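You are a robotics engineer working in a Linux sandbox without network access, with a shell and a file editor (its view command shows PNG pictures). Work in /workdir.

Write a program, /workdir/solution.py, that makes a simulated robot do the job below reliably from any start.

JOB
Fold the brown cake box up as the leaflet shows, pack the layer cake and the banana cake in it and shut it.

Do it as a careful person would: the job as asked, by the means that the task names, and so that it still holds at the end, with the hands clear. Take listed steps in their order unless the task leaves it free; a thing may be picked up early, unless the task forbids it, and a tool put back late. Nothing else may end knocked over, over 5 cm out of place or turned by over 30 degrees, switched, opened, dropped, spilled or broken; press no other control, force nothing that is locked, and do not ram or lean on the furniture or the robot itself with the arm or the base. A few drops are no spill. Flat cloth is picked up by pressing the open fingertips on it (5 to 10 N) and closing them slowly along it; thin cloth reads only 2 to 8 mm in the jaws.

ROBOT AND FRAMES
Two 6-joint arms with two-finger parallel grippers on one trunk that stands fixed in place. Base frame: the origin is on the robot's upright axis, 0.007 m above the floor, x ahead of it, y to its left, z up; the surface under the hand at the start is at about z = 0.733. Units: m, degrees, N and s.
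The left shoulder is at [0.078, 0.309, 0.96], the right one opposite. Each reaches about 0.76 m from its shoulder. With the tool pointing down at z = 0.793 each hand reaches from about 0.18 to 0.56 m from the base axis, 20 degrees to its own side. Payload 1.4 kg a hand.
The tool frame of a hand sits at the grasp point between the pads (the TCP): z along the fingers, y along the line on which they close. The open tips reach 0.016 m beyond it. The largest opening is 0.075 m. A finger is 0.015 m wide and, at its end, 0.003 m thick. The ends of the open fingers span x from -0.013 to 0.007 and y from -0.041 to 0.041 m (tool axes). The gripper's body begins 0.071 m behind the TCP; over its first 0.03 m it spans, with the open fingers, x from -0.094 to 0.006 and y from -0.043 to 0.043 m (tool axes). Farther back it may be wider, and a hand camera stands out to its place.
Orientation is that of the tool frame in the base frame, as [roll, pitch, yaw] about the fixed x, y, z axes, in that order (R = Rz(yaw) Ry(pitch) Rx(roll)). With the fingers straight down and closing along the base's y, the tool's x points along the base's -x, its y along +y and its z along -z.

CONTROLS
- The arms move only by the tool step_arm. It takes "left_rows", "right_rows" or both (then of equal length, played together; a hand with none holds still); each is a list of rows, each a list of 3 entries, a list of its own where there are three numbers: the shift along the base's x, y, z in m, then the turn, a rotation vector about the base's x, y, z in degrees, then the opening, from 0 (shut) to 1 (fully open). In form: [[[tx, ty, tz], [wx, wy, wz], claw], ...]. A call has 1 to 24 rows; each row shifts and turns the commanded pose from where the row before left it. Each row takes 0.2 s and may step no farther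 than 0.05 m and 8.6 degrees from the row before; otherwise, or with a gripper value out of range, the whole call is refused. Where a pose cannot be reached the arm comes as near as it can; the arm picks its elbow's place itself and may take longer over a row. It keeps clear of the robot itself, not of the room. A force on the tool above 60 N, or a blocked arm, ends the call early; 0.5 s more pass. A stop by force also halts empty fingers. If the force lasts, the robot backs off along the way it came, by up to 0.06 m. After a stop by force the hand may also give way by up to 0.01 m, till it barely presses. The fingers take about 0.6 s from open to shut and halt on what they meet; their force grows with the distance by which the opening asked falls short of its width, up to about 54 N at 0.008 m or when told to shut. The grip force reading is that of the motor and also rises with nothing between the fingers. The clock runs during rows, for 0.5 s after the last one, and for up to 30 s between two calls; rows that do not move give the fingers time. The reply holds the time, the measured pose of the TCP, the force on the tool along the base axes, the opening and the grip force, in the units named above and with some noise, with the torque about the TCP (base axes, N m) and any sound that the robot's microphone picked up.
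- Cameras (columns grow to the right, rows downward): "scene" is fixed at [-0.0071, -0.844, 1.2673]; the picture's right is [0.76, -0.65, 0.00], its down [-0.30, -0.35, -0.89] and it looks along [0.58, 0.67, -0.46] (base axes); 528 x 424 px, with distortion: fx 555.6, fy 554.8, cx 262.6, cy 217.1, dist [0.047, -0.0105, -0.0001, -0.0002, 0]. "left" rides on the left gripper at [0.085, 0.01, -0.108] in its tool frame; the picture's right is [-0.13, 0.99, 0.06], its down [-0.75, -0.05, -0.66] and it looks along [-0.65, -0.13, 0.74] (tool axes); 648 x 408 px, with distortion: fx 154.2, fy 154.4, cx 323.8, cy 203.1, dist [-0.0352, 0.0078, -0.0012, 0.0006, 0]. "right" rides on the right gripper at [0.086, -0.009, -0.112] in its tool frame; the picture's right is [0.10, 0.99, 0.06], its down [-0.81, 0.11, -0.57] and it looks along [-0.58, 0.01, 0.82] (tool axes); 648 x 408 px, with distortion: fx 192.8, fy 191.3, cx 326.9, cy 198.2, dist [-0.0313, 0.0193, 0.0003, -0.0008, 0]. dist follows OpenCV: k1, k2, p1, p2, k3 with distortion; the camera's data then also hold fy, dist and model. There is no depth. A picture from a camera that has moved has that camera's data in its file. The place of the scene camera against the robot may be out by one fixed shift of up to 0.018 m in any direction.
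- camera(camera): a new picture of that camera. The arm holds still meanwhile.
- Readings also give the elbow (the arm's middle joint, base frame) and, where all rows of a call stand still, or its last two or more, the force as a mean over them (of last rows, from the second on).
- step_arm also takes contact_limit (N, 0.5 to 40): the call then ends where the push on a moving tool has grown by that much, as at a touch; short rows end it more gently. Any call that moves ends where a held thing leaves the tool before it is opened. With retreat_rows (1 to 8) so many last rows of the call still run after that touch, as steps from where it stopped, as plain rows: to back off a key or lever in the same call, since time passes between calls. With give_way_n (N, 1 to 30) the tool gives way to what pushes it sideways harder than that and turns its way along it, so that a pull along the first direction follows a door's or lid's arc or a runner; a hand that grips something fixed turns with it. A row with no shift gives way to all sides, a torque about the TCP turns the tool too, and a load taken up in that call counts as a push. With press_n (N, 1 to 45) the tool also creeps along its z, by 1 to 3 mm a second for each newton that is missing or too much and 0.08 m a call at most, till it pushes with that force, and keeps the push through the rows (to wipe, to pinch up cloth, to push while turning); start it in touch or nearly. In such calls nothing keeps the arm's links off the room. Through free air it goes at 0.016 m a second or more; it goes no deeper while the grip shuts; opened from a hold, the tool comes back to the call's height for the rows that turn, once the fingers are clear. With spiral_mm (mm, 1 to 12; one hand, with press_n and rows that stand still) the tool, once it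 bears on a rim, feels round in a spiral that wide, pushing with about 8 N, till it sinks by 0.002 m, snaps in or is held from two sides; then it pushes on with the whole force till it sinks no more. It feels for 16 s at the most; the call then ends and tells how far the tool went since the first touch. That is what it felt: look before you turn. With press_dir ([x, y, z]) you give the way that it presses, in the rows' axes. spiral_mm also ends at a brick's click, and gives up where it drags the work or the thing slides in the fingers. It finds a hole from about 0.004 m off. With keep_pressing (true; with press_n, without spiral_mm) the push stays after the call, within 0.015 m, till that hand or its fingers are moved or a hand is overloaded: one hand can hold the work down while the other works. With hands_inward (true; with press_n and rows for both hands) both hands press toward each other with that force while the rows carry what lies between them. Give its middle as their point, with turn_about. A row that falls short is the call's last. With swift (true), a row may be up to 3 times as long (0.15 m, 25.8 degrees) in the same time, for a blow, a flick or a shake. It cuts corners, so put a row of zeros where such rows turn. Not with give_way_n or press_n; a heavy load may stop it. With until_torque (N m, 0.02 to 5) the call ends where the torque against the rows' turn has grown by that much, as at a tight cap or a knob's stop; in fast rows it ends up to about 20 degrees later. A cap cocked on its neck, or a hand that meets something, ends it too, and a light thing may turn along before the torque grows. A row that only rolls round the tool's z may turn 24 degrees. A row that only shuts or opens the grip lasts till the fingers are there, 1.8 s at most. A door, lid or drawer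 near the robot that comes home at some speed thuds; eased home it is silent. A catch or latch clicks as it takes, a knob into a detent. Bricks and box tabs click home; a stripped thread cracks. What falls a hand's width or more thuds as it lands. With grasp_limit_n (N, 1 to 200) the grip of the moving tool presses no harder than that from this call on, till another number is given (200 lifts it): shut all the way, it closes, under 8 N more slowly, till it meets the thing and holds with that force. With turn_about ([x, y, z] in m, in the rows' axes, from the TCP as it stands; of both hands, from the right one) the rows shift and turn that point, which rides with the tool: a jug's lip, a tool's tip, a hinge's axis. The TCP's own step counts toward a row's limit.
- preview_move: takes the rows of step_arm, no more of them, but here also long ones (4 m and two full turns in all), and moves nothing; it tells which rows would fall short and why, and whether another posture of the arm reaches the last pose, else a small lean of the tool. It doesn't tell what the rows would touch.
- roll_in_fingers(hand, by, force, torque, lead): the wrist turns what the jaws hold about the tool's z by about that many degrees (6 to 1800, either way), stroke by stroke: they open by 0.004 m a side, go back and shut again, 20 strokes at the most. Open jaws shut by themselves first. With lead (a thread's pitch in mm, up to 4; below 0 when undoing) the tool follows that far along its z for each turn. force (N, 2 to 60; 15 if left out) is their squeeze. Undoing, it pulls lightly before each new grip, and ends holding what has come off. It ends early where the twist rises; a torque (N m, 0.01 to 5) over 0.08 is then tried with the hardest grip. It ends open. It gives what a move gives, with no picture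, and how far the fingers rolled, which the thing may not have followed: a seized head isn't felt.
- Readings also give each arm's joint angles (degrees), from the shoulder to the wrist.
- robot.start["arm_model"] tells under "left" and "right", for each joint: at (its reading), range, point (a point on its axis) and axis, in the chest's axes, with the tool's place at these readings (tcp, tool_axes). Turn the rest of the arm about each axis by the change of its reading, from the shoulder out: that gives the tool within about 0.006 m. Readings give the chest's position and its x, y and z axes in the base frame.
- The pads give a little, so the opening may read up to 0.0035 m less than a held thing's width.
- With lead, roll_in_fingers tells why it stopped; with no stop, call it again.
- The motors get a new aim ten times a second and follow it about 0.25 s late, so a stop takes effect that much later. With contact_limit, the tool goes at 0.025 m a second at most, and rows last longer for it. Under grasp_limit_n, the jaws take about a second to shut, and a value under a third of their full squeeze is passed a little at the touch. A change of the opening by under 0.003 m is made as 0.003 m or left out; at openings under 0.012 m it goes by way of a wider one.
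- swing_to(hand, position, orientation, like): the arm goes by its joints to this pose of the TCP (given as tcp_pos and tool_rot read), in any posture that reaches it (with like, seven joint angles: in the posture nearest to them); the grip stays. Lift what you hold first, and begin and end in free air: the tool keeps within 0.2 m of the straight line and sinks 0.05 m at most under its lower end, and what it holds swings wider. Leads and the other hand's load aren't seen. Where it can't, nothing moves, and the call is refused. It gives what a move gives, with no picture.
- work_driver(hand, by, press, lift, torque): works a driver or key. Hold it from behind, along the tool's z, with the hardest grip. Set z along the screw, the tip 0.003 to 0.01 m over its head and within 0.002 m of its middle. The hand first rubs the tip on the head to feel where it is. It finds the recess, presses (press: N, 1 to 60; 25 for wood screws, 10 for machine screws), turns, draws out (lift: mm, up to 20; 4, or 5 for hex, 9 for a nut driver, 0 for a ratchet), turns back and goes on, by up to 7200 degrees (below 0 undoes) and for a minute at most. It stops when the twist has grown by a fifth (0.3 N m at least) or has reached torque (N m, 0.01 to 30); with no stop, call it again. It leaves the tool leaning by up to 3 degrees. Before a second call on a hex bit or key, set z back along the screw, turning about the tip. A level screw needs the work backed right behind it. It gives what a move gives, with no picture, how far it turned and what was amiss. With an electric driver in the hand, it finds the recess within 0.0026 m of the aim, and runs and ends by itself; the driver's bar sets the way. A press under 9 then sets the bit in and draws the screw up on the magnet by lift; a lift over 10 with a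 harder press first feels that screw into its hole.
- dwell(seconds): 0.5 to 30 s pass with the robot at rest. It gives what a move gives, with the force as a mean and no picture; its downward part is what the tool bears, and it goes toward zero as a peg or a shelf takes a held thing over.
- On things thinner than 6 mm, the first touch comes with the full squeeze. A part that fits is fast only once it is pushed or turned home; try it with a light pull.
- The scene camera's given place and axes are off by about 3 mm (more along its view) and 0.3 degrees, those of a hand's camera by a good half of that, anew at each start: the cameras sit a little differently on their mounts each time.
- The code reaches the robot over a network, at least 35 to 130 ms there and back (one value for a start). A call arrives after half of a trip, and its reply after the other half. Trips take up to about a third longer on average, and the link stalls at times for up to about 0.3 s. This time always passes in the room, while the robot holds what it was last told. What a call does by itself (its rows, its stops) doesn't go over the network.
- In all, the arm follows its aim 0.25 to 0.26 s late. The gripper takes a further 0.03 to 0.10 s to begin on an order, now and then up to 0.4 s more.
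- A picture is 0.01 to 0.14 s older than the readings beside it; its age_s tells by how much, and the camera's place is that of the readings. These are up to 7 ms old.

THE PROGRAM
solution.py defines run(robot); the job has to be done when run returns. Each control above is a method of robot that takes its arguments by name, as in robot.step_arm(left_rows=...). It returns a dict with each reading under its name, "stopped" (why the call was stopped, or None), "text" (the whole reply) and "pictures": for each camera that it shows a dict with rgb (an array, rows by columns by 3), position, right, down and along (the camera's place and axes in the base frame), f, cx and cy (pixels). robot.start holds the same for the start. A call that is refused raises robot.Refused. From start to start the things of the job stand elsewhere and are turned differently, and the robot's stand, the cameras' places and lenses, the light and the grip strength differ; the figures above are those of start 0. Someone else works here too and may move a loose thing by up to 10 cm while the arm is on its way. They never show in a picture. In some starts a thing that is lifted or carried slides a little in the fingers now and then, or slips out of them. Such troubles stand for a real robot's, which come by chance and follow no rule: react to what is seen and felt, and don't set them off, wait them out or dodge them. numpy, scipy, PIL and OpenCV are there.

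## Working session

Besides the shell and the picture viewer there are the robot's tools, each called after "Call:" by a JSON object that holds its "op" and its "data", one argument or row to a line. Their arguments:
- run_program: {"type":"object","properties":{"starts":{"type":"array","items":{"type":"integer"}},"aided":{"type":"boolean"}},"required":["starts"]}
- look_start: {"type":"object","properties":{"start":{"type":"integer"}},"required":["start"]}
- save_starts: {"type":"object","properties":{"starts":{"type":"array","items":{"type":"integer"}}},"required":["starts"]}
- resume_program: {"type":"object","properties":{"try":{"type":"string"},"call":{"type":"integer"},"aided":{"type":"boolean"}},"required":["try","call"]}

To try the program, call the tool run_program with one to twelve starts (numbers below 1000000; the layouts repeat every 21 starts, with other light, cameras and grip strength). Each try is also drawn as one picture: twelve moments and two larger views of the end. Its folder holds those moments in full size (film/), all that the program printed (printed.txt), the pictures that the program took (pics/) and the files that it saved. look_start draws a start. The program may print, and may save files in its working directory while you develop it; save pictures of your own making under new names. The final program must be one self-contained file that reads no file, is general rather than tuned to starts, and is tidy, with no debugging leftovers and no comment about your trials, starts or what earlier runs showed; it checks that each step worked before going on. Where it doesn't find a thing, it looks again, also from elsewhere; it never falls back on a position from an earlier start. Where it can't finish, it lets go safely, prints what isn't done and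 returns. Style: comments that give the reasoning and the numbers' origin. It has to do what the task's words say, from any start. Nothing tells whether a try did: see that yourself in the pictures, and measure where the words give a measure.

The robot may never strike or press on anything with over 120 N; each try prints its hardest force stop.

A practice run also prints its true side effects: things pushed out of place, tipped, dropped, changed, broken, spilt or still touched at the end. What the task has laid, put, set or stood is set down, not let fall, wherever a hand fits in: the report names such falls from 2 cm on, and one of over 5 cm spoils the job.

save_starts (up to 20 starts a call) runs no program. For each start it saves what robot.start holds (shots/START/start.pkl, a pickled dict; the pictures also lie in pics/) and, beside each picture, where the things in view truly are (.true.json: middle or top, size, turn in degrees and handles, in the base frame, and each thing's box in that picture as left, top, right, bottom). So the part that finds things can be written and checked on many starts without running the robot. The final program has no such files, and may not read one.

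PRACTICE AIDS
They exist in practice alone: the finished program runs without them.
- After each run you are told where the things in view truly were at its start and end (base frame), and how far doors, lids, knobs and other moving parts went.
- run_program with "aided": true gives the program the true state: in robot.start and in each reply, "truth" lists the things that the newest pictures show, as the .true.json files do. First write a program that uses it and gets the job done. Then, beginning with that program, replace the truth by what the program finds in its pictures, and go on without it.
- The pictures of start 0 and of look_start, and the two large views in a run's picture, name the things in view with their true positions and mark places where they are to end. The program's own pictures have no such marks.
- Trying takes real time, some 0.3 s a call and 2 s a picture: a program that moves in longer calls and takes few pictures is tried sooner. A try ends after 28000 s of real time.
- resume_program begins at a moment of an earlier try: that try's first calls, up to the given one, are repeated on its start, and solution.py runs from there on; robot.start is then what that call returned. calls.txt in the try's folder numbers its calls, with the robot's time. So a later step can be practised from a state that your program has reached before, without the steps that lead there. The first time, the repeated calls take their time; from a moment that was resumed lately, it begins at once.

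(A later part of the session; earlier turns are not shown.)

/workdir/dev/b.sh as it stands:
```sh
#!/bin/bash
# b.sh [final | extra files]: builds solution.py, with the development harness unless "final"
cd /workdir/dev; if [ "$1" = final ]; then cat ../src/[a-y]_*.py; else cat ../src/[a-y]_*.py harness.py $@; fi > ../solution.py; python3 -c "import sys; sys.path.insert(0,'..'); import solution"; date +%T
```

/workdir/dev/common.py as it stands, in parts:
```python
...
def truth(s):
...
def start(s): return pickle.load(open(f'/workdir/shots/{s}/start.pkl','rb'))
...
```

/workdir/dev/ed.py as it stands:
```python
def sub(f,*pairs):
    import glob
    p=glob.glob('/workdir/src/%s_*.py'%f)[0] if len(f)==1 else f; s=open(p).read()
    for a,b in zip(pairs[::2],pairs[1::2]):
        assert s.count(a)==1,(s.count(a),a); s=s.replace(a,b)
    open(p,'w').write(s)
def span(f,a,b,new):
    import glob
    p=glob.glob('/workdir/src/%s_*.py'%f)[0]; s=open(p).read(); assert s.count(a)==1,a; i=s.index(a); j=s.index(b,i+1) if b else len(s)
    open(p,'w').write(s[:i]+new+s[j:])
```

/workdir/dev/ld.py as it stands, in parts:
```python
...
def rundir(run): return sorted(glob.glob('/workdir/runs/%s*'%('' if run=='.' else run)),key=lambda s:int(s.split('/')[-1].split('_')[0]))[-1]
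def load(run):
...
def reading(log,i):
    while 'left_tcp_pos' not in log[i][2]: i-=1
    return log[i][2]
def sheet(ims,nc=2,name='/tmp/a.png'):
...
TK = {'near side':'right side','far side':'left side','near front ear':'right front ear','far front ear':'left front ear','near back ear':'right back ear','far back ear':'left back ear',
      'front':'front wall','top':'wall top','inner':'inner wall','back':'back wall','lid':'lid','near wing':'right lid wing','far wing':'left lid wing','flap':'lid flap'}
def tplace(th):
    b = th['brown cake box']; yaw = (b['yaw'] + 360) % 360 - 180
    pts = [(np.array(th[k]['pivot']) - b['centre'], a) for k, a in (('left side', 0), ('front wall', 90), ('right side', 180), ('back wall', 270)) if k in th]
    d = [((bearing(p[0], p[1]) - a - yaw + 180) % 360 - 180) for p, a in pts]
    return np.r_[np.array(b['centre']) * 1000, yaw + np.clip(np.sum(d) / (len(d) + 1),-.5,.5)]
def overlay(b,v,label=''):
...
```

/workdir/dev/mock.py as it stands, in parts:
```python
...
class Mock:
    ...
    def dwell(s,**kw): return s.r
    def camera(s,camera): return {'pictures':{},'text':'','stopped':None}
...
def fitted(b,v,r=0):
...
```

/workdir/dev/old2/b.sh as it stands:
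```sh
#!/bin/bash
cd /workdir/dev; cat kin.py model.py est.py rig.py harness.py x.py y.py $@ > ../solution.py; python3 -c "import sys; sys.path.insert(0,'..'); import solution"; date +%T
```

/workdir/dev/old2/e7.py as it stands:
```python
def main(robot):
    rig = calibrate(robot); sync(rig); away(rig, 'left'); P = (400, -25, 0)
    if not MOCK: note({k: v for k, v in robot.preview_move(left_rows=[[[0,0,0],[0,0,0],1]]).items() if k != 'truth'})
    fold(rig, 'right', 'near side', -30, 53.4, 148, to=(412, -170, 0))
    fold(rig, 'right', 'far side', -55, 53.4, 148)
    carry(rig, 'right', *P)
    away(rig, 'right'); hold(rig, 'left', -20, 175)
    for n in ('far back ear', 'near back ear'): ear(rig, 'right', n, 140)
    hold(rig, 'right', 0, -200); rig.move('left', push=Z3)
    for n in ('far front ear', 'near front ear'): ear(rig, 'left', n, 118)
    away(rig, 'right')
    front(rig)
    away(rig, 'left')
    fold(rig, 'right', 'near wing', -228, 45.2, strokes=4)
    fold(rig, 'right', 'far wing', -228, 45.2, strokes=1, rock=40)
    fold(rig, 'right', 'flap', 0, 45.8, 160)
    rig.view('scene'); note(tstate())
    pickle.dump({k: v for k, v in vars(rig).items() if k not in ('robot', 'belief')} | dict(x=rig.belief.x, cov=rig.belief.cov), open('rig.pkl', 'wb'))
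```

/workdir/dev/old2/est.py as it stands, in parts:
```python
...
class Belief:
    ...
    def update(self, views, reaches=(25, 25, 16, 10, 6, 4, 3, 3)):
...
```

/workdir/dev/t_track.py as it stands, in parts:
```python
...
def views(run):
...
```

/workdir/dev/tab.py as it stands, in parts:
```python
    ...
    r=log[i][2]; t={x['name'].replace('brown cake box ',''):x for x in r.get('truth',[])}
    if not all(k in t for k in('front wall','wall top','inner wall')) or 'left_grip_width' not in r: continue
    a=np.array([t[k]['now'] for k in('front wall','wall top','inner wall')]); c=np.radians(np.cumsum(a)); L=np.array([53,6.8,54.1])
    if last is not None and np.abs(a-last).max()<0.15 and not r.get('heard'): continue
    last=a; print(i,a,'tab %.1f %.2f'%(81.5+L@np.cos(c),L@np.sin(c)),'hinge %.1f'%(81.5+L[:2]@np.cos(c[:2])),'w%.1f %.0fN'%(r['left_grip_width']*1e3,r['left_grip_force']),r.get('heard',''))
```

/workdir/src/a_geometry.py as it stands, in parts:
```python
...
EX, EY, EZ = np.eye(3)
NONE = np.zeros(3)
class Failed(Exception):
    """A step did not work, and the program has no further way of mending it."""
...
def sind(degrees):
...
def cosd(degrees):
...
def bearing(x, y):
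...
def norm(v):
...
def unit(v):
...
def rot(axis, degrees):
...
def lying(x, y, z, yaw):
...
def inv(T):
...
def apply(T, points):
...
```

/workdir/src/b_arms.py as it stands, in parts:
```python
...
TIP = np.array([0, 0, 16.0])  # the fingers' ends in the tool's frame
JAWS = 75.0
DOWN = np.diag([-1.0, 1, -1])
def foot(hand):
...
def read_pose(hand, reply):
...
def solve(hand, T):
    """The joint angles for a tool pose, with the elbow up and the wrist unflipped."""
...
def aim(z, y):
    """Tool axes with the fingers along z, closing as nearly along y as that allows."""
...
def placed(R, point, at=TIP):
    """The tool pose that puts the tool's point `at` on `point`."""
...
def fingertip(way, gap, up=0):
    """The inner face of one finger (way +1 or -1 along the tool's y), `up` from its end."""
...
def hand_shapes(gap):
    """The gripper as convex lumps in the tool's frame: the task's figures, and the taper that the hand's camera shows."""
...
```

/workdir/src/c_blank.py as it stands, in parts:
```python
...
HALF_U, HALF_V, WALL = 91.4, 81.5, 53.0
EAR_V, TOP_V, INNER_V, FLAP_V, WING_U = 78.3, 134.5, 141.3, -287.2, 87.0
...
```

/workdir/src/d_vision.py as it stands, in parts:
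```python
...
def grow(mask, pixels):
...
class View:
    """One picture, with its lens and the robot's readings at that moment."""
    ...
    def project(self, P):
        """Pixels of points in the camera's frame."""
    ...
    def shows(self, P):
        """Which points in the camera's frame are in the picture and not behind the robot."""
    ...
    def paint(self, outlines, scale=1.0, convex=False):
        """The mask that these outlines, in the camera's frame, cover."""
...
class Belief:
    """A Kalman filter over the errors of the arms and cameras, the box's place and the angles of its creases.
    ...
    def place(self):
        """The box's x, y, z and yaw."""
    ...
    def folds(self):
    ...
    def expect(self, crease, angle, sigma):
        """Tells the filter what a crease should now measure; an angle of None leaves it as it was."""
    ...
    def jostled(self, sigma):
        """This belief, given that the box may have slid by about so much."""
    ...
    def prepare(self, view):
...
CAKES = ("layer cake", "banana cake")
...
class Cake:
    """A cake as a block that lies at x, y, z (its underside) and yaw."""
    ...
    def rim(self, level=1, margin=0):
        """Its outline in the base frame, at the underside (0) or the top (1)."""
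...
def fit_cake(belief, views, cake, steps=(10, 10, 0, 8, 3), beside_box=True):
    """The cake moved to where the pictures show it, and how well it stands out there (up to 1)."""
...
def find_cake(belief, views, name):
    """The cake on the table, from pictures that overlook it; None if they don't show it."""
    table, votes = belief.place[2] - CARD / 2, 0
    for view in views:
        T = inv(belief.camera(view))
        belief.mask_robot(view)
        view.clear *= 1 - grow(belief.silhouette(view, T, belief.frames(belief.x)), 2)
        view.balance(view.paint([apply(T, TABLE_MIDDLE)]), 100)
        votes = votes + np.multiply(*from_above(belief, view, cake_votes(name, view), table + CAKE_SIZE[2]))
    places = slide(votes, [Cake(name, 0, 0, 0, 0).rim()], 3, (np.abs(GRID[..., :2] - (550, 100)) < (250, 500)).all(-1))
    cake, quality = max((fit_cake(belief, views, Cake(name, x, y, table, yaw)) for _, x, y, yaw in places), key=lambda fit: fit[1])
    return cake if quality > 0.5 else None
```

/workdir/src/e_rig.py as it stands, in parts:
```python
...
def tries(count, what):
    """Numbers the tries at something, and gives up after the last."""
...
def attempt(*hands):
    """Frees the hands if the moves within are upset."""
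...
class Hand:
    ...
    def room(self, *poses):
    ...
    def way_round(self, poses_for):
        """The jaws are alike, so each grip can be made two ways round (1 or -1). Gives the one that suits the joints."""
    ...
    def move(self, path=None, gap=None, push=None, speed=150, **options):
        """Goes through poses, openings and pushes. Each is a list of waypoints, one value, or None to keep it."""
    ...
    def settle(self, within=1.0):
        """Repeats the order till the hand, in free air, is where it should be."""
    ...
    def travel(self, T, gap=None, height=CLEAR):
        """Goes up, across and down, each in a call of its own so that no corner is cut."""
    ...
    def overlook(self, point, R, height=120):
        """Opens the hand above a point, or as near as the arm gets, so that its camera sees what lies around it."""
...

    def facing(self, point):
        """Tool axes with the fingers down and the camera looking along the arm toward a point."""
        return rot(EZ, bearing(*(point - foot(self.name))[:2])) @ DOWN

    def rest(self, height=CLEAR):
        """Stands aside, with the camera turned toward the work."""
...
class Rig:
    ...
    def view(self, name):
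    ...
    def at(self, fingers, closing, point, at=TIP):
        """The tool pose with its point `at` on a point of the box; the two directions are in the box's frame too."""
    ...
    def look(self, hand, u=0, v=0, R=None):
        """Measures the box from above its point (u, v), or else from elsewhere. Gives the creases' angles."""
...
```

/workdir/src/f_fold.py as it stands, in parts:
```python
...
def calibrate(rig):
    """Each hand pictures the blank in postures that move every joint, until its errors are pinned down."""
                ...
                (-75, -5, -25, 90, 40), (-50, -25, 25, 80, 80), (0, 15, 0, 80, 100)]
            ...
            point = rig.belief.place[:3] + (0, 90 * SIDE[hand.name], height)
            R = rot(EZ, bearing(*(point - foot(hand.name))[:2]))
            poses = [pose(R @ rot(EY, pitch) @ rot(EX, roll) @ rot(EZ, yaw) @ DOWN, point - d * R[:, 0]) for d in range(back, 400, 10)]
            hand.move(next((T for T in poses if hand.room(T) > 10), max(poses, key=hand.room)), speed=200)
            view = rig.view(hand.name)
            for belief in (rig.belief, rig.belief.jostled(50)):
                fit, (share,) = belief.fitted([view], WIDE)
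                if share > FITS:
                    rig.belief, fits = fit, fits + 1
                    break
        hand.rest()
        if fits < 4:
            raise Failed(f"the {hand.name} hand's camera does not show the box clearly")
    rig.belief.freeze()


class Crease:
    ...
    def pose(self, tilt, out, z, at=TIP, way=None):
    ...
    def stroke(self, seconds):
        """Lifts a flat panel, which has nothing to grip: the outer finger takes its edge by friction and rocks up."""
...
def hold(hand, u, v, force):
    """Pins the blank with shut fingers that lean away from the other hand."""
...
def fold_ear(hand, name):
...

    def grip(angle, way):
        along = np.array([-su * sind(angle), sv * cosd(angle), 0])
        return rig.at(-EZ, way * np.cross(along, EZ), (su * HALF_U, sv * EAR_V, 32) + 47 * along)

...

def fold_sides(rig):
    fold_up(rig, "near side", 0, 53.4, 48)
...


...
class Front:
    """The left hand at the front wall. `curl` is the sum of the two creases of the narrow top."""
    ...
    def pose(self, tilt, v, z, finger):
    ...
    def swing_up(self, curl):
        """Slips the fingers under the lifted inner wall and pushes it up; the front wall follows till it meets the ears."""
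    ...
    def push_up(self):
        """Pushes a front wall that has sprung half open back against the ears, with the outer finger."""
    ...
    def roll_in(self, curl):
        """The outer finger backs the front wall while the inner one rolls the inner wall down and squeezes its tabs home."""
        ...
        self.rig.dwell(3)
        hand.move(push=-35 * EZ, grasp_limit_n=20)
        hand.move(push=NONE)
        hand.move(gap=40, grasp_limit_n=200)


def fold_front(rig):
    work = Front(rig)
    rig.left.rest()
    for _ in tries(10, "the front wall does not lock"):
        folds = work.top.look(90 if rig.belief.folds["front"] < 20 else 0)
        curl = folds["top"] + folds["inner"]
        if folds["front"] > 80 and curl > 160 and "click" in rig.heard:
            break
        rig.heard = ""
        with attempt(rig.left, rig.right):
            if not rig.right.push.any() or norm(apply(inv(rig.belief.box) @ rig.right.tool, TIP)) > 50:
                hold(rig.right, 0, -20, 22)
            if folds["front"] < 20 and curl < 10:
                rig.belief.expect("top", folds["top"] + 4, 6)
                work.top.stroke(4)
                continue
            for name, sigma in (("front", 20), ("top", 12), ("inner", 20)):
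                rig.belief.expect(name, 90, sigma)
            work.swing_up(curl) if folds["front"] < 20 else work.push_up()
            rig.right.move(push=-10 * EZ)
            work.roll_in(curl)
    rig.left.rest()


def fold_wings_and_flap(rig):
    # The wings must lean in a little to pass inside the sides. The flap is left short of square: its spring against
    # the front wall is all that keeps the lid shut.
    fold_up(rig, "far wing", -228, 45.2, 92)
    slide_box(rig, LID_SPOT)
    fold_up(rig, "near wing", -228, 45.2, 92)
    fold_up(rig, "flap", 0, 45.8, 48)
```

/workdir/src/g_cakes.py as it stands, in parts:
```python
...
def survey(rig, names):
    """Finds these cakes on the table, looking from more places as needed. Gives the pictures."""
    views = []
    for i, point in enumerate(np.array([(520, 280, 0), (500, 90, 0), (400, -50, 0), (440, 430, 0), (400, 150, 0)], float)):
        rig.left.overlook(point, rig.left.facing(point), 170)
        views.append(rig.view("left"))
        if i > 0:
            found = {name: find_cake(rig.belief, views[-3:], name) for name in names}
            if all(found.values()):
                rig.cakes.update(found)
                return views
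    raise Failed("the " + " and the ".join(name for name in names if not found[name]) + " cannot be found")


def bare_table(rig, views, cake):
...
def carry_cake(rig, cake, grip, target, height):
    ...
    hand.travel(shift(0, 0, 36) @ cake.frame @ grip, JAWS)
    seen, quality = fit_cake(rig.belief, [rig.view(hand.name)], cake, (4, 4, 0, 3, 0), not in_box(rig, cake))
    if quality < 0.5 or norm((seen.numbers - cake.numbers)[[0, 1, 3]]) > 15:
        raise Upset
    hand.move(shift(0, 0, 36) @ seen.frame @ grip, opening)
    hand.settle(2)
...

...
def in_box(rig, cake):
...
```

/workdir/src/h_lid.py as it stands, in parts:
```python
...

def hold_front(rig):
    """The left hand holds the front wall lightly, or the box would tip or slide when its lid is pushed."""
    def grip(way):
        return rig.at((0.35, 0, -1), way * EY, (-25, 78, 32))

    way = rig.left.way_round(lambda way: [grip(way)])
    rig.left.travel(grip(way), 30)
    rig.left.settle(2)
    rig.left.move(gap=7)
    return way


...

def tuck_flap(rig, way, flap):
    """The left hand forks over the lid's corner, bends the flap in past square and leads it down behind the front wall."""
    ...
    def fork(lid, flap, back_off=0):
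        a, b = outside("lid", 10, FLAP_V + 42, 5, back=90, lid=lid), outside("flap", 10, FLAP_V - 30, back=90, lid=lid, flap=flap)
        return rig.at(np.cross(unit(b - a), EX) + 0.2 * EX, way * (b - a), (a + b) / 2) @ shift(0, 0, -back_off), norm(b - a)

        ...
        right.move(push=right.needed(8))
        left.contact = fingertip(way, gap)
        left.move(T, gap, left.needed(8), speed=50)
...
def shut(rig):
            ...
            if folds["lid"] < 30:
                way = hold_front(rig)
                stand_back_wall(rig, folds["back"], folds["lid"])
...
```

```bash
cd /workdir/dev && cat lg.py pic.py; python3 - <<'E'
from ld import *
L=load('043_start5')
for i in range(362,396):
    n,kw,r=L[i]
    if n=='camera': print(i,'cam');continue
    th={x['name'].replace('brown cake box ',''):x for x in r.get('truth',[])}
    print(i,n,len(kw.get('left_rows',[])),len(kw.get('right_rows',[])),np.array(r['left_tcp_pos'])*1000,r['left_wrist_force'],round(r['left_grip_width']*1000,1),r['left_grip_force'],[round(th[k]['now'],1) for k in ('front wall','wall top','inner wall') if k in th], (np.array(th['brown cake box']['centre'])*1000) if 'brown cake box' in th else '',r.get('heard'),r['stopped'] and r['stopped'][:40])
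E
```

```text
"""lg.py RUN hand a b key..."""
import sys,glob,pickle,numpy as np
d=sorted(glob.glob('/workdir/runs/%s*'%(sys.argv[1] if sys.argv[1]!='.' else '')),key=lambda s:int(s.split('/')[-1].split('_')[0]))[-1]
log=pickle.load(open(d+'/log.pkl','rb')); h=sys.argv[2]
for i in range(int(sys.argv[3]),min(len(log),int(sys.argv[4]))):
    n,k,r=log[i]
    if h+'_grip_width' not in r: continue
    t={x['name'].replace('brown cake box ',''):x for x in r.get('truth',[])}; rows=k.get(h+'_rows')
    print(i,n[:2],rows and '%d g%.1f'%(len(rows),rows[-1][2]*75),'w%.1f %.0fN'%(r[h+'_grip_width']*1e3,r[h+'_grip_force']),*np.round(np.array(r[h+'_tcp_pos'])*1e3).astype(int),'F',*np.round(r[h+'_wrist_force']).astype(int),
      '|',*[t[x]['now'] if x in t else '-' for x in sys.argv[5:]],*([*np.round(np.array(t['brown cake box']['centre'])*1e3).astype(int),t['brown cake box']['tilt']] if 'brown cake box' in t else []),'STOP' if r['stopped'] else '')
"""pic.py RUN name[:x0,y0,x1,y1] ... : montage of a run's pictures (hand pictures upright) to /tmp/a.png"""
import sys,glob,cv2,numpy as np
d=sorted(glob.glob('/workdir/runs/%s*'%(sys.argv[1] if sys.argv[1]!='.' else '')),key=lambda s:int(s.split('/')[-1].split('_')[0]))[-1]
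ims=[]
from ld import load; log=load(sys.argv[1])
for a in sys.argv[2:]:
    n,*c=a.split(':')
    if n[0]=='f': f='film'; im=cv2.imread(glob.glob(d+'/film/%s_*.png'%n[1:])[0])
    else:
        i=int(n.rstrip('lrs')); want=n[-1] if n[-1] in 'lrs' else 'lrs'
        while not [k for k in log[i][2]['pictures'] if k[0] in want]: i+=1
        f=[k for k in log[i][2]['pictures'] if k[0] in want][0]; im=log[i][2]['pictures'][f]['rgb'][...,::-1]; n='%d %s'%(i,f)
    if 'left' in f or 'right' in f: im=im[::-1,::-1]
    if c: x0,y0,x1,y1=map(int,c[0].split(',')); im=im[y0:y1,x0:x1]
    s=min(600/im.shape[1],430/im.shape[0]); im=cv2.resize(im,None,fx=s,fy=s,interpolation=cv2.INTER_CUBIC)
    cv2.putText(im,n,(4,16),0,0.55,(0,255,255),2); ims.append(im)
H=max(i.shape[0] for i in ims); W=max(i.shape[1] for i in ims); nc=min(len(ims),2 if len(ims)<=4 else 3)
out=np.zeros((H*((len(ims)+nc-1)//nc),W*nc,3),np.uint8)
for k,i in enumerate(ims): out[k//nc*H:k//nc*H+i.shape[0],k%nc*W:k%nc*W+i.shape[1]]=i
cv2.imwrite('/tmp/a.png',out)
362 step_arm 3 0 [417.8  47.8 817.2] [1.8, 5.4, 9.5] 51.3 3.0 [90.5, 57.4, 20.9] [421. -24. 746.] None None
363 step_arm 4 0 [418.4  42.6 811.3] [-0.4, 7.5, 5.4] 45.4 0.1 [90.5, 71.6, 22.7] [421. -24. 746.] None None
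364 step_arm 5 0 [418.1  35.8 804.2] [-1.6, 7.1, 6.8] 42.7 1.0 [90.5, 86.2, 23.0] [421. -24. 746.] None None
365 step_arm 5 0 [418.   30.3 795.2] [-2.8, 9.3, 7.2] 40.1 2.3 [90.5, 94.5, 29.1] [421. -24. 746.] None None
366 step_arm 2 0 [418.   31.9 792.5] [5.3, 5.0, 12.7] 35.9 5.3 [90.5, 96.6, 33.3] [421. -24. 746.] None None
367 step_arm 2 0 [417.8  41.6 789.7] [1.0, -1.1, 0.2] 30.8 3.5 [90.5, 97.6, 45.9] [421. -20. 747.] None stopped in row 2 (left hand): the held t
368 step_arm 0 2 [417.9  40.1 789.5] [0.8, 0.2, -0.7] 30.9 4.4 [90.5, 97.4, 45.6] [421. -21. 747.] None None
369 step_arm 2 0 [415.6  36.7 783.2] [-1.1, 10.1, 14.0] 31.3 5.4 [90.5, 97.9, 46.9] [421. -21. 746.] None None
370 step_arm 1 0 [414.8  37.2 780.8] [2.4, 8.4, 14.6] 30.9 4.2 [90.5, 97.9, 49.3] [421. -22. 746.] None None
371 step_arm 1 0 [414.6  47.3 778. ] [1.6, 0.2, -0.3] 26.7 3.9 [90.4, 97.4, 59.6] [420. -16. 747.] None stopped in row 1 (left hand): the held t
372 step_arm 0 2 [415.1  45.4 777.9] [1.1, 0.6, -0.6] 26.7 3.6 [90.3, 97.3, 59.6] [420. -18. 747.] None None
373 step_arm 2 0 [412.9  41.6 772. ] [0.0, 7.8, 14.6] 27.0 5.3 [90.5, 97.7, 59.5] [419. -19. 746.] None None
374 step_arm 1 0 [412.9  46.2 773.2] [6.5, 9.7, 14.7] 15.3 50.8 [90.5, 71.7, 99.2] [419. -20. 746.] None None
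375 dwell 0 0 [412.8  48.7 772.7] [3.6, 7.9, 16.4] 8.5 52.0 [90.0, 70.2, 109.9] [419. -21. 746.] None None
376 step_arm 10 0 [410.5  54.7 761.3] [2.5, 0.1, 32.5] 8.8 23.4 [89.8, 76.6, 103.7] [419. -21. 746.] None None
377 step_arm 14 0 [414.   51.2 773.7] [-1.7, 5.3, 3.6] 8.8 22.7 [89.9, 77.8, 102.6] [419. -21. 746.] None None
378 step_arm 1 0 [416.4  44.1 773.2] [-2.9, 2.6, 0.6] 39.9 0.0 [89.6, 77.9, 101.2] [419. -21. 746.] None None
379 step_arm 3 0 [418.2  41.3 831.8] [4.5, -1.6, -1.4] 39.9 0.0 [89.6, 78.0, 101.1] [419. -21. 746.] None None
380 step_arm 2 0 [454.1 103.2 868.9] [-6.9, 2.3, -1.5] 75.0 0.1 [89.6, 78.0, 101.1] [419. -21. 746.] None None
381 cam
382 cam
383 step_arm 1 0 [454.1 102.7 884.1] [0.0, 0.8, -0.6] 75.0 0.1 [89.6, 78.0, 101.0] [419. -21. 746.] None None
384 step_arm 9 0 [419.8 116.4 917.1] [7.4, 0.2, -0.5] 75.0 0.1 [89.6, 78.1, 101.0] [419. -21. 746.] None None
385 step_arm 5 0 [417.3 115.8 818.2] [-0.1, -0.4, 1.8] 75.0 0.0 [89.6, 78.1, 100.9] [419. -21. 746.] None None
386 step_arm 3 0 [418.   85.3 821.6] [4.7, 0.0, -0.8] 75.0 0.0 [89.6, 78.2, 100.9] [419. -21. 746.] None None
387 step_arm 2 0 [415.9  64.2 817.7] [-2.5, 0.9, 0.6] 75.0 0.1 [89.6, 78.2, 100.9] [419. -21. 746.] None None
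388 step_arm 2 0 [416.3  52.3 819.6] [-1.6, -0.2, 1.0] 75.0 0.1 [89.6, 78.2, 100.9] [419. -21. 746.] None None
389 step_arm 1 0 [416.8  49.  818.4] [-5.8, 0.4, 1.7] 75.0 0.0 [89.6, 78.3, 100.8] [419. -21. 746.] None None
390 step_arm 0 1 [416.7  48.6 818.6] [-0.8, 1.2, 0.5] 75.0 0.0 [89.6, 78.3, 100.8] [419. -21. 746.] None None
391 step_arm 15 0 [419.2  43.7 789.1] [-8.4, 8.2, 1.5] 24.8 0.3 [89.6, 79.8, 99.3] [419. -21. 746.] click, click None
392 step_arm 1 0 [419.3  43.  789. ] [-5.0, 7.3, 2.4] 24.8 1.1 [89.8, 79.8, 99.3] [419. -21. 746.] None None
393 step_arm 1 0 [419.6  41.6 789. ] [-0.7, 2.9, 2.3] 28.1 1.5 [89.6, 79.9, 99.2] [419. -21. 746.] None None
394 step_arm 1 0 [419.1  41.1 784.5] [6.6, -0.1, 2.6] 28.2 2.0 [89.8, 80.2, 98.9] [419. -21. 746.] None None
395 step_arm 1 0 [418.1  39.7 779.2] [-3.3, 4.7, 2.6] 31.5 0.5 [89.6, 80.3, 98.8] [419. -21. 746.] None None
```

```bash
cd /workdir/dev && python3 - <<'E'
from ld import *
L=load('043_start0'); S,K=pickle.load(open(rundir('043_start0')+'/states.pkl','rb'))
print([i for i,x in enumerate(L) if x[0]=='camera' and 33<i<60], list(K))
ims=[]
b=Belief(*K[37]); off=pickle.loads(S[33])['off']
t={x['name']:x for x in L[42][2]['truth']}['layer cake']; print(t)
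for i in [i for i,x in enumerate(L) if x[0]=='camera' and 33<i<44]:
    v=View('left',L[i][2]['pictures']['left'],reading(L,i)); b.prepare(v)
    c=Cake('layer cake',*(np.array(t['centre'][:2])*1000+off[:2]),b.place[2]-1.5,t['yaw'])
    im=np.ascontiguousarray(v.lens['rgb'][...,::-1]); T=inv(b.camera(v))
    cv2.polylines(im,[np.int32(16*v.project(apply(T,c.rim())))],True,(255,0,255),1,cv2.LINE_AA,4); ims.append(im[::-1,::-1])
sheet(ims)
E
```

```text
[35, 37, 39, 42, 46, 48, 54, 58] [37, 39, 48, 60, 72, 83, 94, 103, 105]
{'name': 'layer cake', 'centre': [0.714, 0.145, 0.75], 'size': [0.128, 0.047, 0.033], 'yaw': 99.0, 'tilt': 0, 'foot_top_z': [0.733, 0.766]}
```

View /tmp/a.png

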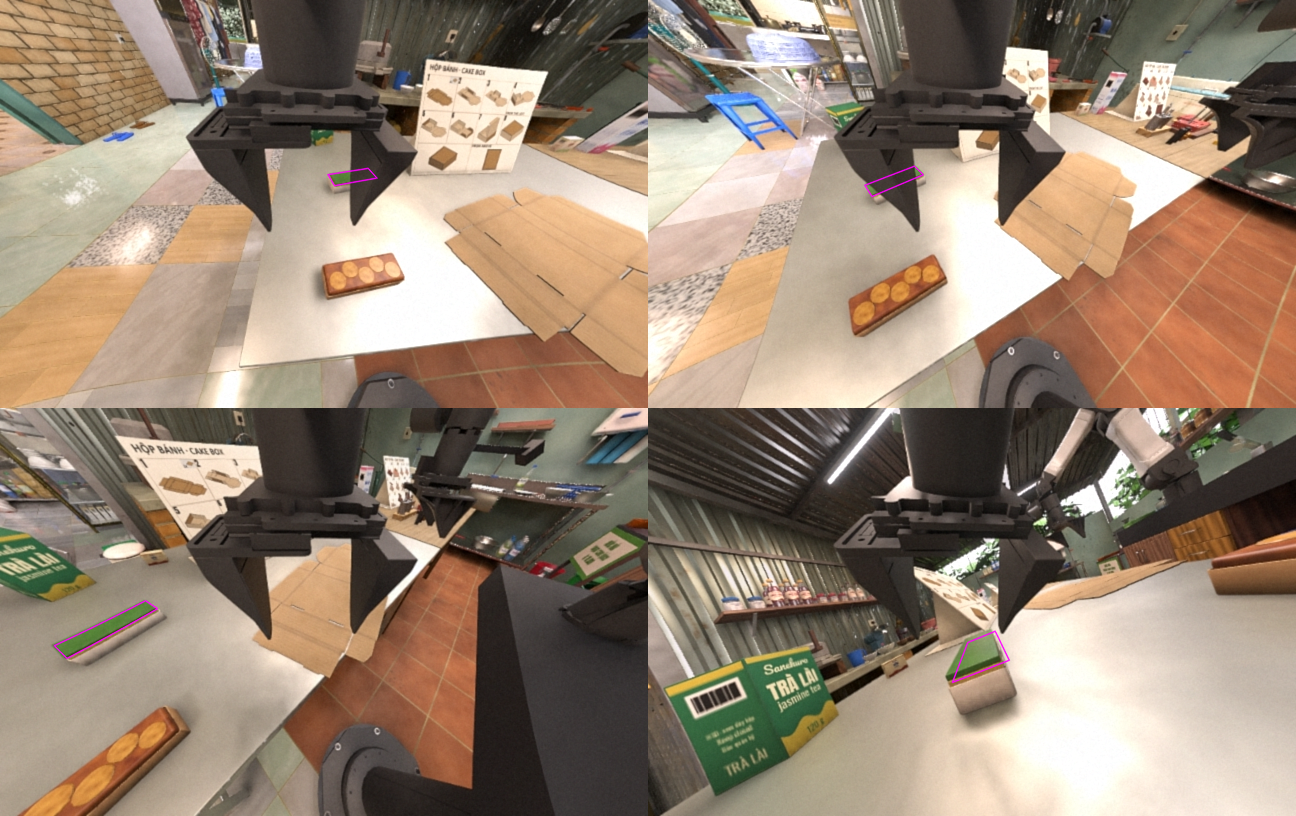

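```bash
cd /workdir/dev && cat mock.py | head -70; python3 - <<'E'
from ld import *
ims=[]
for run,c in (('043_start7',247),('043_start5',407)):
    L=load(run); S,K=pickle.load(open(rundir(run)+'/states.pkl','rb'))
    vs=[]
    for i in (c-1,c):
        n=list(L[i][2]['pictures'])[0]; vs.append(View(n,L[i][2]['pictures'][n],reading(L,i)))
    b,sh=Belief(*K[c]).jostled(10).fitted(vs); print(sh,{k:round(a) for k,a in b.folds.items()})
    ims+=[overlay(b,v,str(c)) for v in vs]
sheet(ims); print(L[c][2].keys(), L[c][2]['text'][:300])
E
```

```text
"""Kinematics-only stand-in for the robot and its vision, to catch unreachable poses and typos before a real try."""
import sys,os; sys.path.insert(0,'/workdir'); sys.path.insert(0,'/workdir/dev')
from common import *
import solution as S
n=int(sys.argv[1]); th=truth(n)
class Mock:
    class Refused(Exception): pass
    def __init__(s):
        s.start=start(n); s.T={h:S.read_pose(h,s.start) for h in S.SIDE}; s.r=dict(s.start,text='time_s',heard='click',stopped=None,pictures={}); s.lim=200
    def step_arm(s,**kw):
        r=dict(s.r); s.lim=kw.get('grasp_limit_n',s.lim)
        for h in S.SIDE:
            for t,w,g in kw.get(h+'_rows',[]):
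                assert np.linalg.norm(t)<=.05 and np.linalg.norm(w)<=8.6
                s.T[h]=S.pose(S.rot(w,np.linalg.norm(w))@s.T[h][:3,:3],s.T[h][:3,3]+1000*np.array(t)); r[h+'_grip_width']=max(g*0.075,.044 if s.lim==3 else .002)
            q=S.solve(h,s.T[h])-getattr(S.RIG,h).lead; k=-S.SIDE[h]; M=S.chain(h,q-getattr(S.RIG,h).give(q,getattr(S.RIG,h).push))[0]
            r[h+'_joint angles']=[k*q[0],q[1],0,q[2],q[3],90+k*q[4],k*q[5]]; r[h+'_tcp_pos']=M[:3,3]/1000
            r[h+'_tool_rot']=S.Rotation.from_matrix(M[:3,:3]).as_euler('xyz',degrees=True)
        s.r=r; return r
    def dwell(s,**kw): return s.r
    def camera(s,camera): return {'pictures':{},'text':'','stopped':None}
c,R=boxframe(th)
def blank(v): b=S.Belief(); b.place[:]=*c*1000,S.bearing(*R[:2,0]); return b
S.find_blank=blank; S.Rig.view=lambda s,n:s.robot.camera(camera=n)
def fitted(b,v,r=0):
    b=S.Belief(b.x,b.cov); f=b.x[54:]; f[f==88]=95
    for i in range(54,68): b.doubt(i,.1)
    return b,[1]*len(v)
S.Belief.fitted=fitted
S.find_cake=lambda b,v,k:S.RIG.cakes.get(k) or S.Cake(k,*np.array(th[k]['centre'][:2])*1000,b.place[2]-1.5,th[k]['yaw'],th[k]['size'][0]/.00124)
S.fit_cake=lambda b,v,c,*a:(S.RIG.cakes[c.name],1)
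S.bare_table=lambda *a:S.GRID[...,1]<330
S.after_track=lambda *a:0
S.MOCK=True; os.chdir('/tmp'); S.run(Mock()); import re
t=' '.join(S.NOTES); print(n,len(S.REC.log),sum(x[0]=='camera' for x in S.REC.log),t.count('carry_cake:'),*dict.fromkeys(re.findall(r'LIMIT\(.*?\)|UPSET\(.*?\)|cpu \d+',t)),*re.findall(r'<\d+ (\w+ )q100 (\d+,-?\d+)',t) if len(sys.argv)>2 else '')
[np.float64(0.8996282527881041), np.float64(0.8666666666666667)] {'front': 0, 'top': 0, 'inner': 0, 'back': 0, 'lid': 0, 'flap': 0, 'near side': 89, 'near front ear': -27, 'near back ear': 4, 'near wing': 0, 'far side': 89, 'far front ear': -17, 'far back ear': 90, 'far wing': 0}
[np.float64(0.6178861788617886), np.float64(0.8970588235294118)] {'front': 93, 'top': 91, 'inner': 90, 'back': 0, 'lid': 0, 'flap': 0, 'near side': 86, 'near front ear': 89, 'near back ear': 90, 'near wing': 0, 'far side': 91, 'far front ear': 90, 'far back ear': 90, 'far wing': 0}
dict_keys(['stopped', 'text', 'taken', 'truth', 'pictures']) taken
```

View /tmp/a.png

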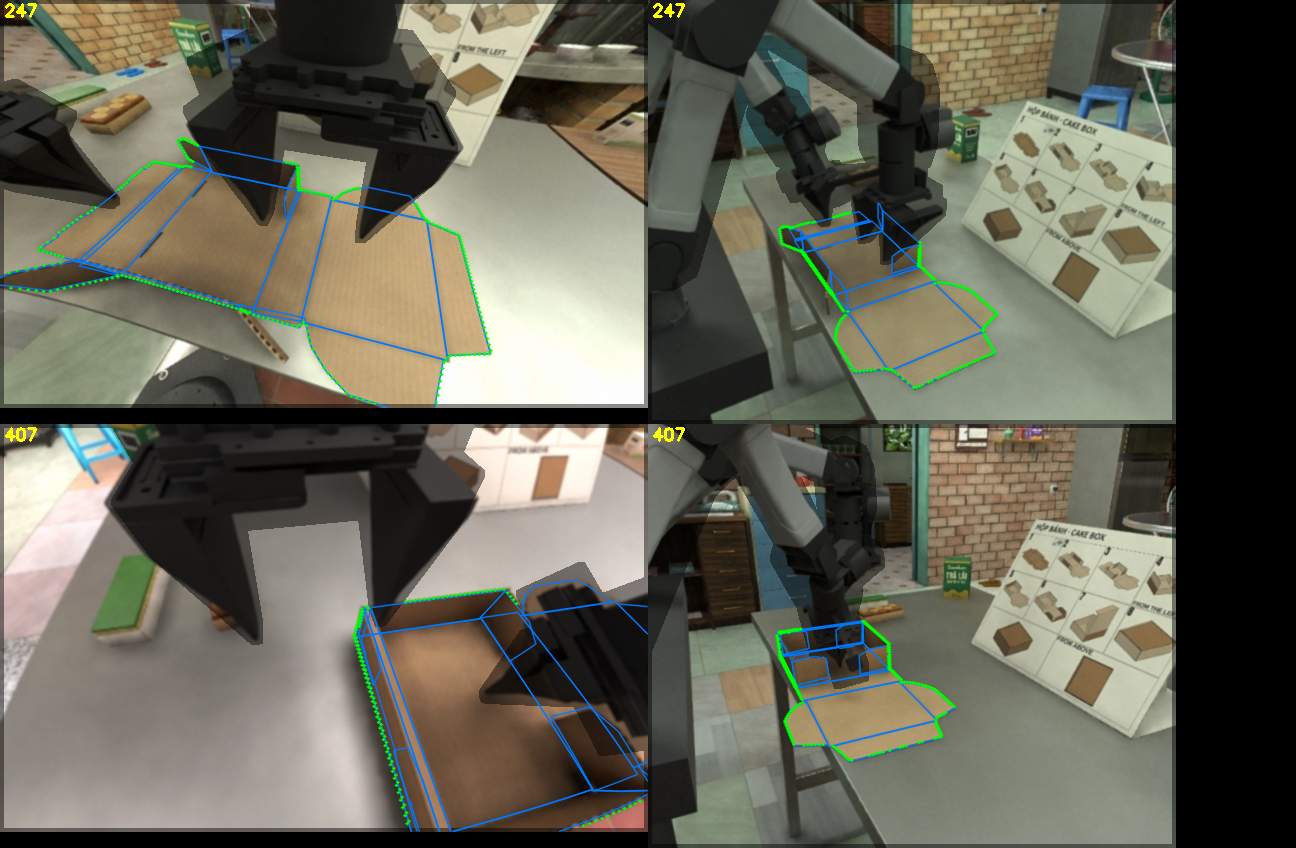

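```bash
cd /workdir/dev && cat > t_survey.py <<'E'
from ld import *
def vis(n,T,pts):
    st=start(n); v=View('left',st['pictures']['left'],st); b=Belief(); 
    rel=inv(read_pose('left',st))@v.read
    lumps=[apply(inv(rel),s) for s in hand_shapes(75)]
    h=v.paint([l[l[:,2]>25] for l in lumps],convex=True); h[[0,-1]],h[:,[0,-1]]=1,1; v.clear=np.float32(1-grow(h,3))
    return [v.shows(apply(inv(t@rel),pts)) for t in T], v.lens['f']
def P(x,y,yaw,h=200,pitch=0):
    p=np.array([x,y,737.+h]); T=pose(rot(EZ,bearing(*(p-foot('left'))[:2]))@rot(EY,-pitch)@rot(EZ,yaw)@DOWN,p); print((x,y,yaw),round(room(solve('left',T))),end=' '); return T
pts=np.mgrid[760:320:-30,400:-20:-15,768:769][...,0].transpose(1,2,0).astype(float)
fs=[start(n)['pictures']['left']['f'] for n in range(40)]; print(np.sort(fs).round())
T=[P(*a) for a in eval(sys.argv[1])]; print()
out=[]
for n in (np.argmin(fs),np.argsort(fs)[20],np.argmax(fs)):
    s,f=vis(n,T,pts); out.append([''.join('%x'%sum(int(k[i,j])<<m for m,k in enumerate(s)) for j in range(pts.shape[1])).replace('0','.') for i in range(len(pts))])
for i,r in enumerate(zip(*out)): print(int(pts[i,0,0]),*r)
E
python3 t_survey.py "[(540,270,-85,200,15),(510,110,100,200,15)]"; python3 - <<'E'
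import sys; sys.path.insert(0,'/workdir/dev')
from ld import *
for n in range(21):
    t=truth(n); print(n,*[(int(t[k]['centre'][0]*1e3),int(t[k]['centre'][1]*1e3),int(t[k]['yaw'])) for k in CAKES],end='; ')
E
```

```text
[146. 146. 151. 154. 164. 169. 172. 174. 174. 177. 178. 179. 180. 183. 183. 184. 186. 188. 190. 192. 192. 192. 194. 195. 196. 196. 198. 198. 200. 202. 205. 205. 205. 220. 224. 232. 234. 237. 240.
 262.]
(540, 270, -85) 22 (510, 110, 100) 23 
760 1111111111111133333222222222 1331111111111113333332222222 2....11111111133333333322222
730 1133111111111111332222222222 1333333311111111333222222222 2222231111111113333322222222
700 1133333331111111.22222222222 1333333333331111122222222222 2222333333311111332222222222
670 113333333333331..22233333333 1333333333333332222222223333 2222333333333333222222223333
640 1133333333333333333333333333 .133333333333333333333333333 .222333333333333333333333333
610 1113333333333333333333333333 .133333333333333333333333333 .222333333333333333333333333
580 1113333333333333333333333333 .133333333333333333333333333 .222333333333333333333333333
550 1113333333333333333333333333 .133333333333333333333333333 .223333333333333333333333331
520 1111111333333333333333333333 .111111111333333333333333333 ...1111111333333333333333311
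490 1111111111111...222222222233 .1111111111111..222333333333 ...11111111111.2222223333311
460 1111111111111132222222222222 ..11111111111332222222222222 ..11111111133333222222222...
430 1111111111133333322222222222 ..11111111333333222222222222 ..1111113333333333222222....
400 1111111133333333332222222222 ..1111333333333333222222222. .1113333333333333332222.....
370 111113333333333333332222222. ..333333333333333332222222.. 22333333333333333333322.....
340 13333333333333333333332222.. 22233333333333333333322222.. 22223333333333333333331.....
0 (714, 145, 99) (474, 204, 91); 1 (576, 234, 128) (528, 94, 178); 2 (713, 225, -137) (480, 166, -134); 3 (653, 106, -157) (521, 329, -137); 4 (594, 111, -118) (424, 81, 56); 5 (450, 303, 161) (654, 120, 58); 6 (589, 227, 149) (517, 452, -24); 7 (504, 298, 3) (524, 162, 166); 8 (562, 188, -39) (583, 315, 67); 9 (627, 62, -44) (616, 241, 37); 10 (583, 160, 40) (528, 32, -152); 11 (625, 158, 174) (646, 283, -102); 12 (547, 326, -21) (537, 208, -7); 13 (660, 94, -74) (524, 66, -166); 14 (476, -13, -19) (690, 215, 175); 15 (416, 7, 146) (531, 154, -179); 16 (436, 25, -148) (639, 100, -103); 17 (483, 110, 89) (686, 274, -34); 18 (657, 47, -26) (500, 139, -86); 19 (490, -60, 20) (473, 77, 67); 20 (386, 78, -159) (630, 113, 172); 
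```

```bash
cd /workdir/dev && python3 t_survey.py "[(540,250,92,220,15),(530,150,-72,220,15)]" | cut -c1-100; python3 - <<'E'
from ld import *
L=load('043_start5'); S,K=pickle.load(open(rundir('043_start5')+'/states.pkl','rb'))
class R: pass
rig=R(); rig.belief=Belief(*K[37]); vs=[View('left',L[i][2]['pictures']['left'],reading(L,i)) for i in (35,37)]
cs=[find_cake(rig.belief,vs,n) for n in CAKES]; print([c.numbers for c in cs])
ims=[]
for v in vs:
    light = np.log(v.rgb.sum(-1) + 24)
    uneven = cv2.morphologyEx(light, cv2.MORPH_GRADIENT, np.ones((3, 3))) > 0.12
    im=v.rgb[...,::-1].astype(np.uint8).copy(); im[norm(v.hue)>=0.12,0]=255; im[uneven,2]=255; ims.append(im[::-1,::-1])
sheet(ims)
E
```

```text
[146. 146. 151. 154. 164. 169. 172. 174. 174. 177. 178. 179. 180. 183. 183. 184. 186. 188. 190. 192.
 262.]
(540, 250, 92) 21 (530, 150, -72) 14 
760 ...1111133333333333333333222 ....111113333333333332222222 ..11111111111133333322222222
730 .....11133333333333333333222 .....11113333333333332222222 ....111111111133333222222222
700 11...111333333333333333322.. 111111111333333333333222222. 1111111111111133332222222222
670 1111111133333333333333322... 1111111113333333333322222... 11111111111113333322222222..
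640 1111111133333333333333322222 1111111113333333333322222222 1111111111111333322222222222
610 1111111133333333333333222222 1111111113333333333322222222 1111111111111333322222222222
580 1111111333333333333333222222 1111111113333333333322222222 1111111111113333322222222222
550 1111111333333333333332222222 1111111111333333333222222222 1111111111113333222222222222
520 ......1333333333333332222222 .....11111333333333222222222 .....11111113333222222222222
490 .....113333333333333222..... ....111111333333333222222222 ...1111111133332222222222222
460 ...111133333333333332222.... ..111111113333333332222..... 111111111113333222222222....
430 .111111333333333333222222... 1111111111333333332222222... 11111111111333322222222222..
400 111111133333333333222222222. 11111111113333333322222222.. 1111111111333322222222222222
370 1111111333333333332222222222 1111111111133333332222222222 1111111113333322222222222222
340 1111111333333333322222222222 1111111111133333322222222222 1111111111133322222222222222
[array([442.5, 305.6, 748. , 162. ,  95.5]), array([647.5, 123.1, 748. ,  61. ,  92.5])]
```

View /tmp/a.png

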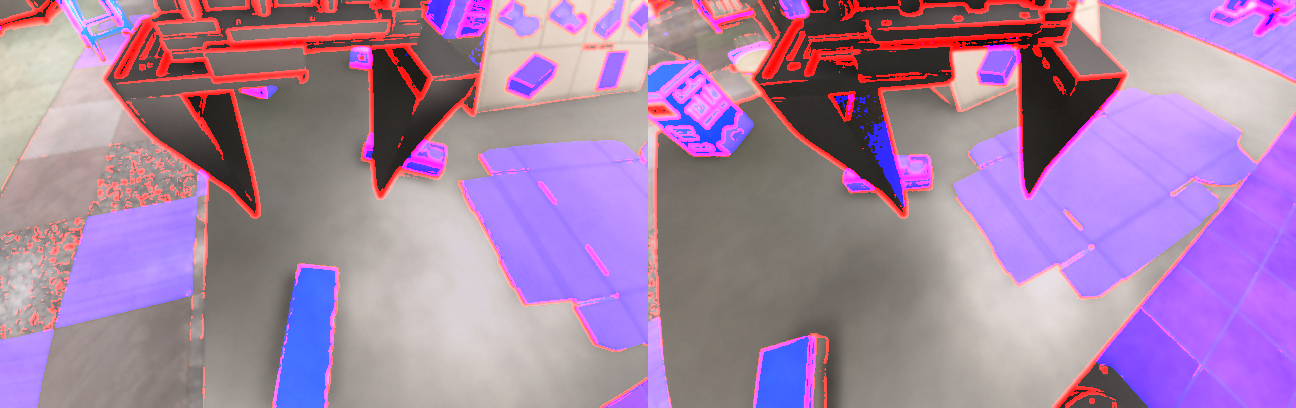

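```bash
cd /workdir/dev && python3 - <<'E'
from ed import *
sub('e','''    def facing(self, point):
        """Tool axes with the fingers down and the camera looking along the arm toward a point."""
        return rot(EZ, bearing(*(point - foot(self.name))[:2])) @ DOWN
''','''    def facing(self, point, yaw=0, pitch=0, roll=0):
        """Tool axes with the fingers down and the camera looking along the arm toward a point, or turned from there."""
        return rot(EZ, bearing(*(point - foot(self.name))[:2])) @ rot(EY, pitch) @ rot(EX, roll) @ rot(EZ, yaw) @ DOWN
''')
sub('f','''            R = rot(EZ, bearing(*(point - foot(hand.name))[:2]))
            poses = [pose(R @ rot(EY, pitch) @ rot(EX, roll) @ rot(EZ, yaw) @ DOWN, point - d * R[:, 0]) for d in range(back, 400, 10)]
''','''            poses = [pose(hand.facing(point, yaw, pitch, roll), point + d * hand.facing(point)[:, 0]) for d in range(back, 400, 10)]
''')
span('f','    def grip(angle, way):\n        along','def fold_sides','''    def grip(angle, way, radius=47, outward=0):
        along = np.array([-su * sind(angle), sv * cosd(angle), 0])
        across = np.cross(along, EZ)
        return rig.at(-EZ, way * across, (su * HALF_U, sv * EAR_V, 32) + radius * along + su * sv * outward * across)

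    for _ in tries(3, f"the {name} cannot be gripped"):
        rig.belief.expect(name, None, 10)
        start = max(0, rig.look(hand, 30 * su, 130 * sv)[name]) + 15
        way = hand.way_round(lambda way: [grip(angle, way) for angle in (start, 80, held)])
        with attempt(hand):
            # Seen edge-on, an ear hardly shows, so the jaws gather it from as far as 40 degrees outward.
            hand.travel(grip(start, way, 40, 16), JAWS)
            hand.move([grip(start, way, 40, 8), grip(start, way, 40), grip(start, way)], [50, 25, 10])
            hand.move(gap=0)
            if not 1 < hand.width < 7:
                raise Upset
            hand.move([grip(angle, way) for angle in np.linspace(start, held, 18)], push=-3 * EZ)
            rig.dwell(6)
            hand.move([grip(angle, way) for angle in np.linspace(held, 90, 8)], push=NONE)
            hand.move(gap=25)
            return rig.belief.expect(name, 90, 2)


''')
span('f','        hand.move(push=-35 * EZ, grasp_limit_n=20)','def fold_wings_and_flap','''        hand.move(push=-35 * EZ, grasp_limit_n=20)
        self.rig.dwell(2)
        hand.move(push=NONE)
        hand.move(gap=40, grasp_limit_n=200)

    def press_top(self):
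        """Presses on the top's inner edge, for tabs that stand over their slots but have not gone in."""
        self.hand.travel(self.pose(0, 75, WALL + 8, TIP), 0)
        self.hand.settle()
        self.hand.move(self.pose(0, 75, WALL, TIP), push=[-2 * EZ, -20 * EZ], speed=40)
        self.rig.dwell(1)
        self.hand.move(push=NONE)


def fold_front(rig):
    """The proof that the wall is locked is a click from each of its two tabs."""
    work, rig.heard = Front(rig), ""
    rig.left.rest()
    for _ in tries(10, "the front wall does not lock"):
        folds = work.top.look(90) if rig.belief.folds["front"] < 20 else rig.look(rig.left, -30, 70)
        curl = folds["top"] + folds["inner"]
        with attempt(rig.left, rig.right):
            if not rig.right.push.any() or norm(apply(inv(rig.belief.box) @ rig.right.tool, TIP)) > 50:
                hold(rig.right, 0, -20, 22)
            if folds["front"] < 20 and curl < 10:
                rig.belief.expect("top", folds["top"] + 4, 6)
                work.top.stroke(4)
                continue
            for name, sigma in (("front", 20), ("top", 12), ("inner", 20)):
                rig.belief.expect(name, 90, sigma)
            work.swing_up(curl) if folds["front"] < 20 else work.push_up()
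            rig.right.move(push=-14 * EZ)
            work.roll_in(curl)
            if rig.heard.count("click") < 2:
                work.press_top()
        if rig.heard.count("click") >= 2:
            break
    for name, angle in (("front", 89.5), ("top", 82), ("inner", 97.5)):  # where the slots hold the inner wall
        rig.belief.expect(name, angle, 0.5)
    rig.left.rest()


''')
sub('d','''    return cake if quality > 0.5 else None''','''    shown = np.any([view.shows(apply(inv(belief.camera(view)), cake.rim())) for view in views], 0)
    return cake if quality > 0.5 and shown.mean() > 0.9 else None''',"None if they don't show it.","None if they don't show all of it.")
span('g','    views = []\n','    raise Failed("the " + " and','''    views = []
    # The fingers hide what lies straight beyond them, so the hand looks sideways and has the far table beside them.
    for x, y, yaw in ((530, 150, -72), (540, 250, 92), (480, 30, -60), (520, 400, 78), (540, 270, -85), (400, 150, 0)):
        point = np.array([x, y, 0.0])
        rig.left.overlook(point, rig.left.facing(point, yaw, -15), 220)
        views.append(rig.view("left"))
        if len(views) > 1:
            found = {name: find_cake(rig.belief, views, name) for name in names}
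            if all(found.values()):
                rig.cakes.update(found)
                return views
''')
sub('g','''    seen, quality = fit_cake(rig.belief, [rig.view(hand.name)], cake, (4, 4, 0, 3, 0), not in_box(rig, cake))
    if quality < 0.5 or norm((seen.numbers - cake.numbers)[[0, 1, 3]]) > 15:
        raise Upset
''','''    view = rig.view(hand.name)
    seen, quality = fit_cake(rig.belief, [view], cake, (4, 4, 0, 3, 0), not in_box(rig, cake))
    change, sight = seen.numbers - cake.numbers, unit((cake.frame - rig.belief.camera(view))[:3, 3])
    if sight[2] > -0.7:  # a grazing view tells where the cake is, but not how far off
        change[:3] -= sight * (sight @ change[:3])
    if quality < 0.5 or norm(change) > 18:
        raise Upset
    seen = Cake(cake.name, *cake.numbers + change)
''')
sub('h','''def hold_front(rig):
    """The left hand holds the front wall lightly, or the box would tip or slide when its lid is pushed."""
    def grip(way):
        return rig.at((0.35, 0, -1), way * EY, (-25, 78, 32))

    way = rig.left.way_round(lambda way: [grip(way)])
    rig.left.travel(grip(way), 30)
    rig.left.settle(2)
    rig.left.move(gap=7)
    return way
''','''def hold_front(rig):
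    """The left hand holds the front wall lightly, or the box would tip or slide when its lid is pushed."""
    rig.left.travel(rig.at((0.35, 0, -1), EY, (-25, 78, 32)), 30)
    rig.left.settle(2)
    rig.left.move(gap=7)
''','way = hold_front(rig)','hold_front(rig)','way * (b - a)','b - a','fingertip(way, gap)','fingertip(1, gap)')
p='/workdir/src/h_lid.py'; s=open(p).read(); i=s.index('def tuck_flap'); s=s[:i]+s[i:].replace('rig, way','rig').replace('way * EY','EY'); open(p,'w').write(s)
E
python3 - <<'E'
import sys; sys.path.insert(0,'/workdir/dev')
from ld import *
for w in (1,-1): print(solve('left',lying(458,0,737,0)@placed(aim((0.35,0,-1),w*EY),np.array([-25,78,32.]))))
E
./b.sh && python3 mock.py 0 && python3 mock.py 7
```

```text
[-32.1  39.   98.   26.4 -10.1 -30.6]
[-39.3  32.1 119.   13.7 -12.1 142.3]
12:19:11
[40] <40 lay q100 714,145,732,99,103> EXC AttributeError("'dict' object has no attribute 'slack'") camera:426 < carry_cake:1354 < put_aside:1386 < <genexpr>:1399 < make_room:1399 < run:1607
0 41 17 1 cpu 2
[40] <40 ban q100 524,162,746,166,102> EXC AttributeError("'dict' object has no attribute 'slack'") camera:426 < carry_cake:1354 < put_aside:1386 < <genexpr>:1399 < make_room:1399 < run:1607
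7 41 17 1 cpu 2
```

```bash
cd /workdir/dev && sed -i "s/^S.after_track=/S.Belief.camera=lambda b,v:S.RIG.left.tool@S.shift(85,0,-108)\nS.after_track=/" mock.py && python3 mock.py 0 && python3 mock.py 7 && python3 mock.py 6
```

```text
The box is folded, packed and shut.
0 666 120 4 cpu 8
The box is folded, packed and shut.
7 664 120 4 cpu 7
The box is folded, packed and shut.
6 646 117 3 cpu 6
```

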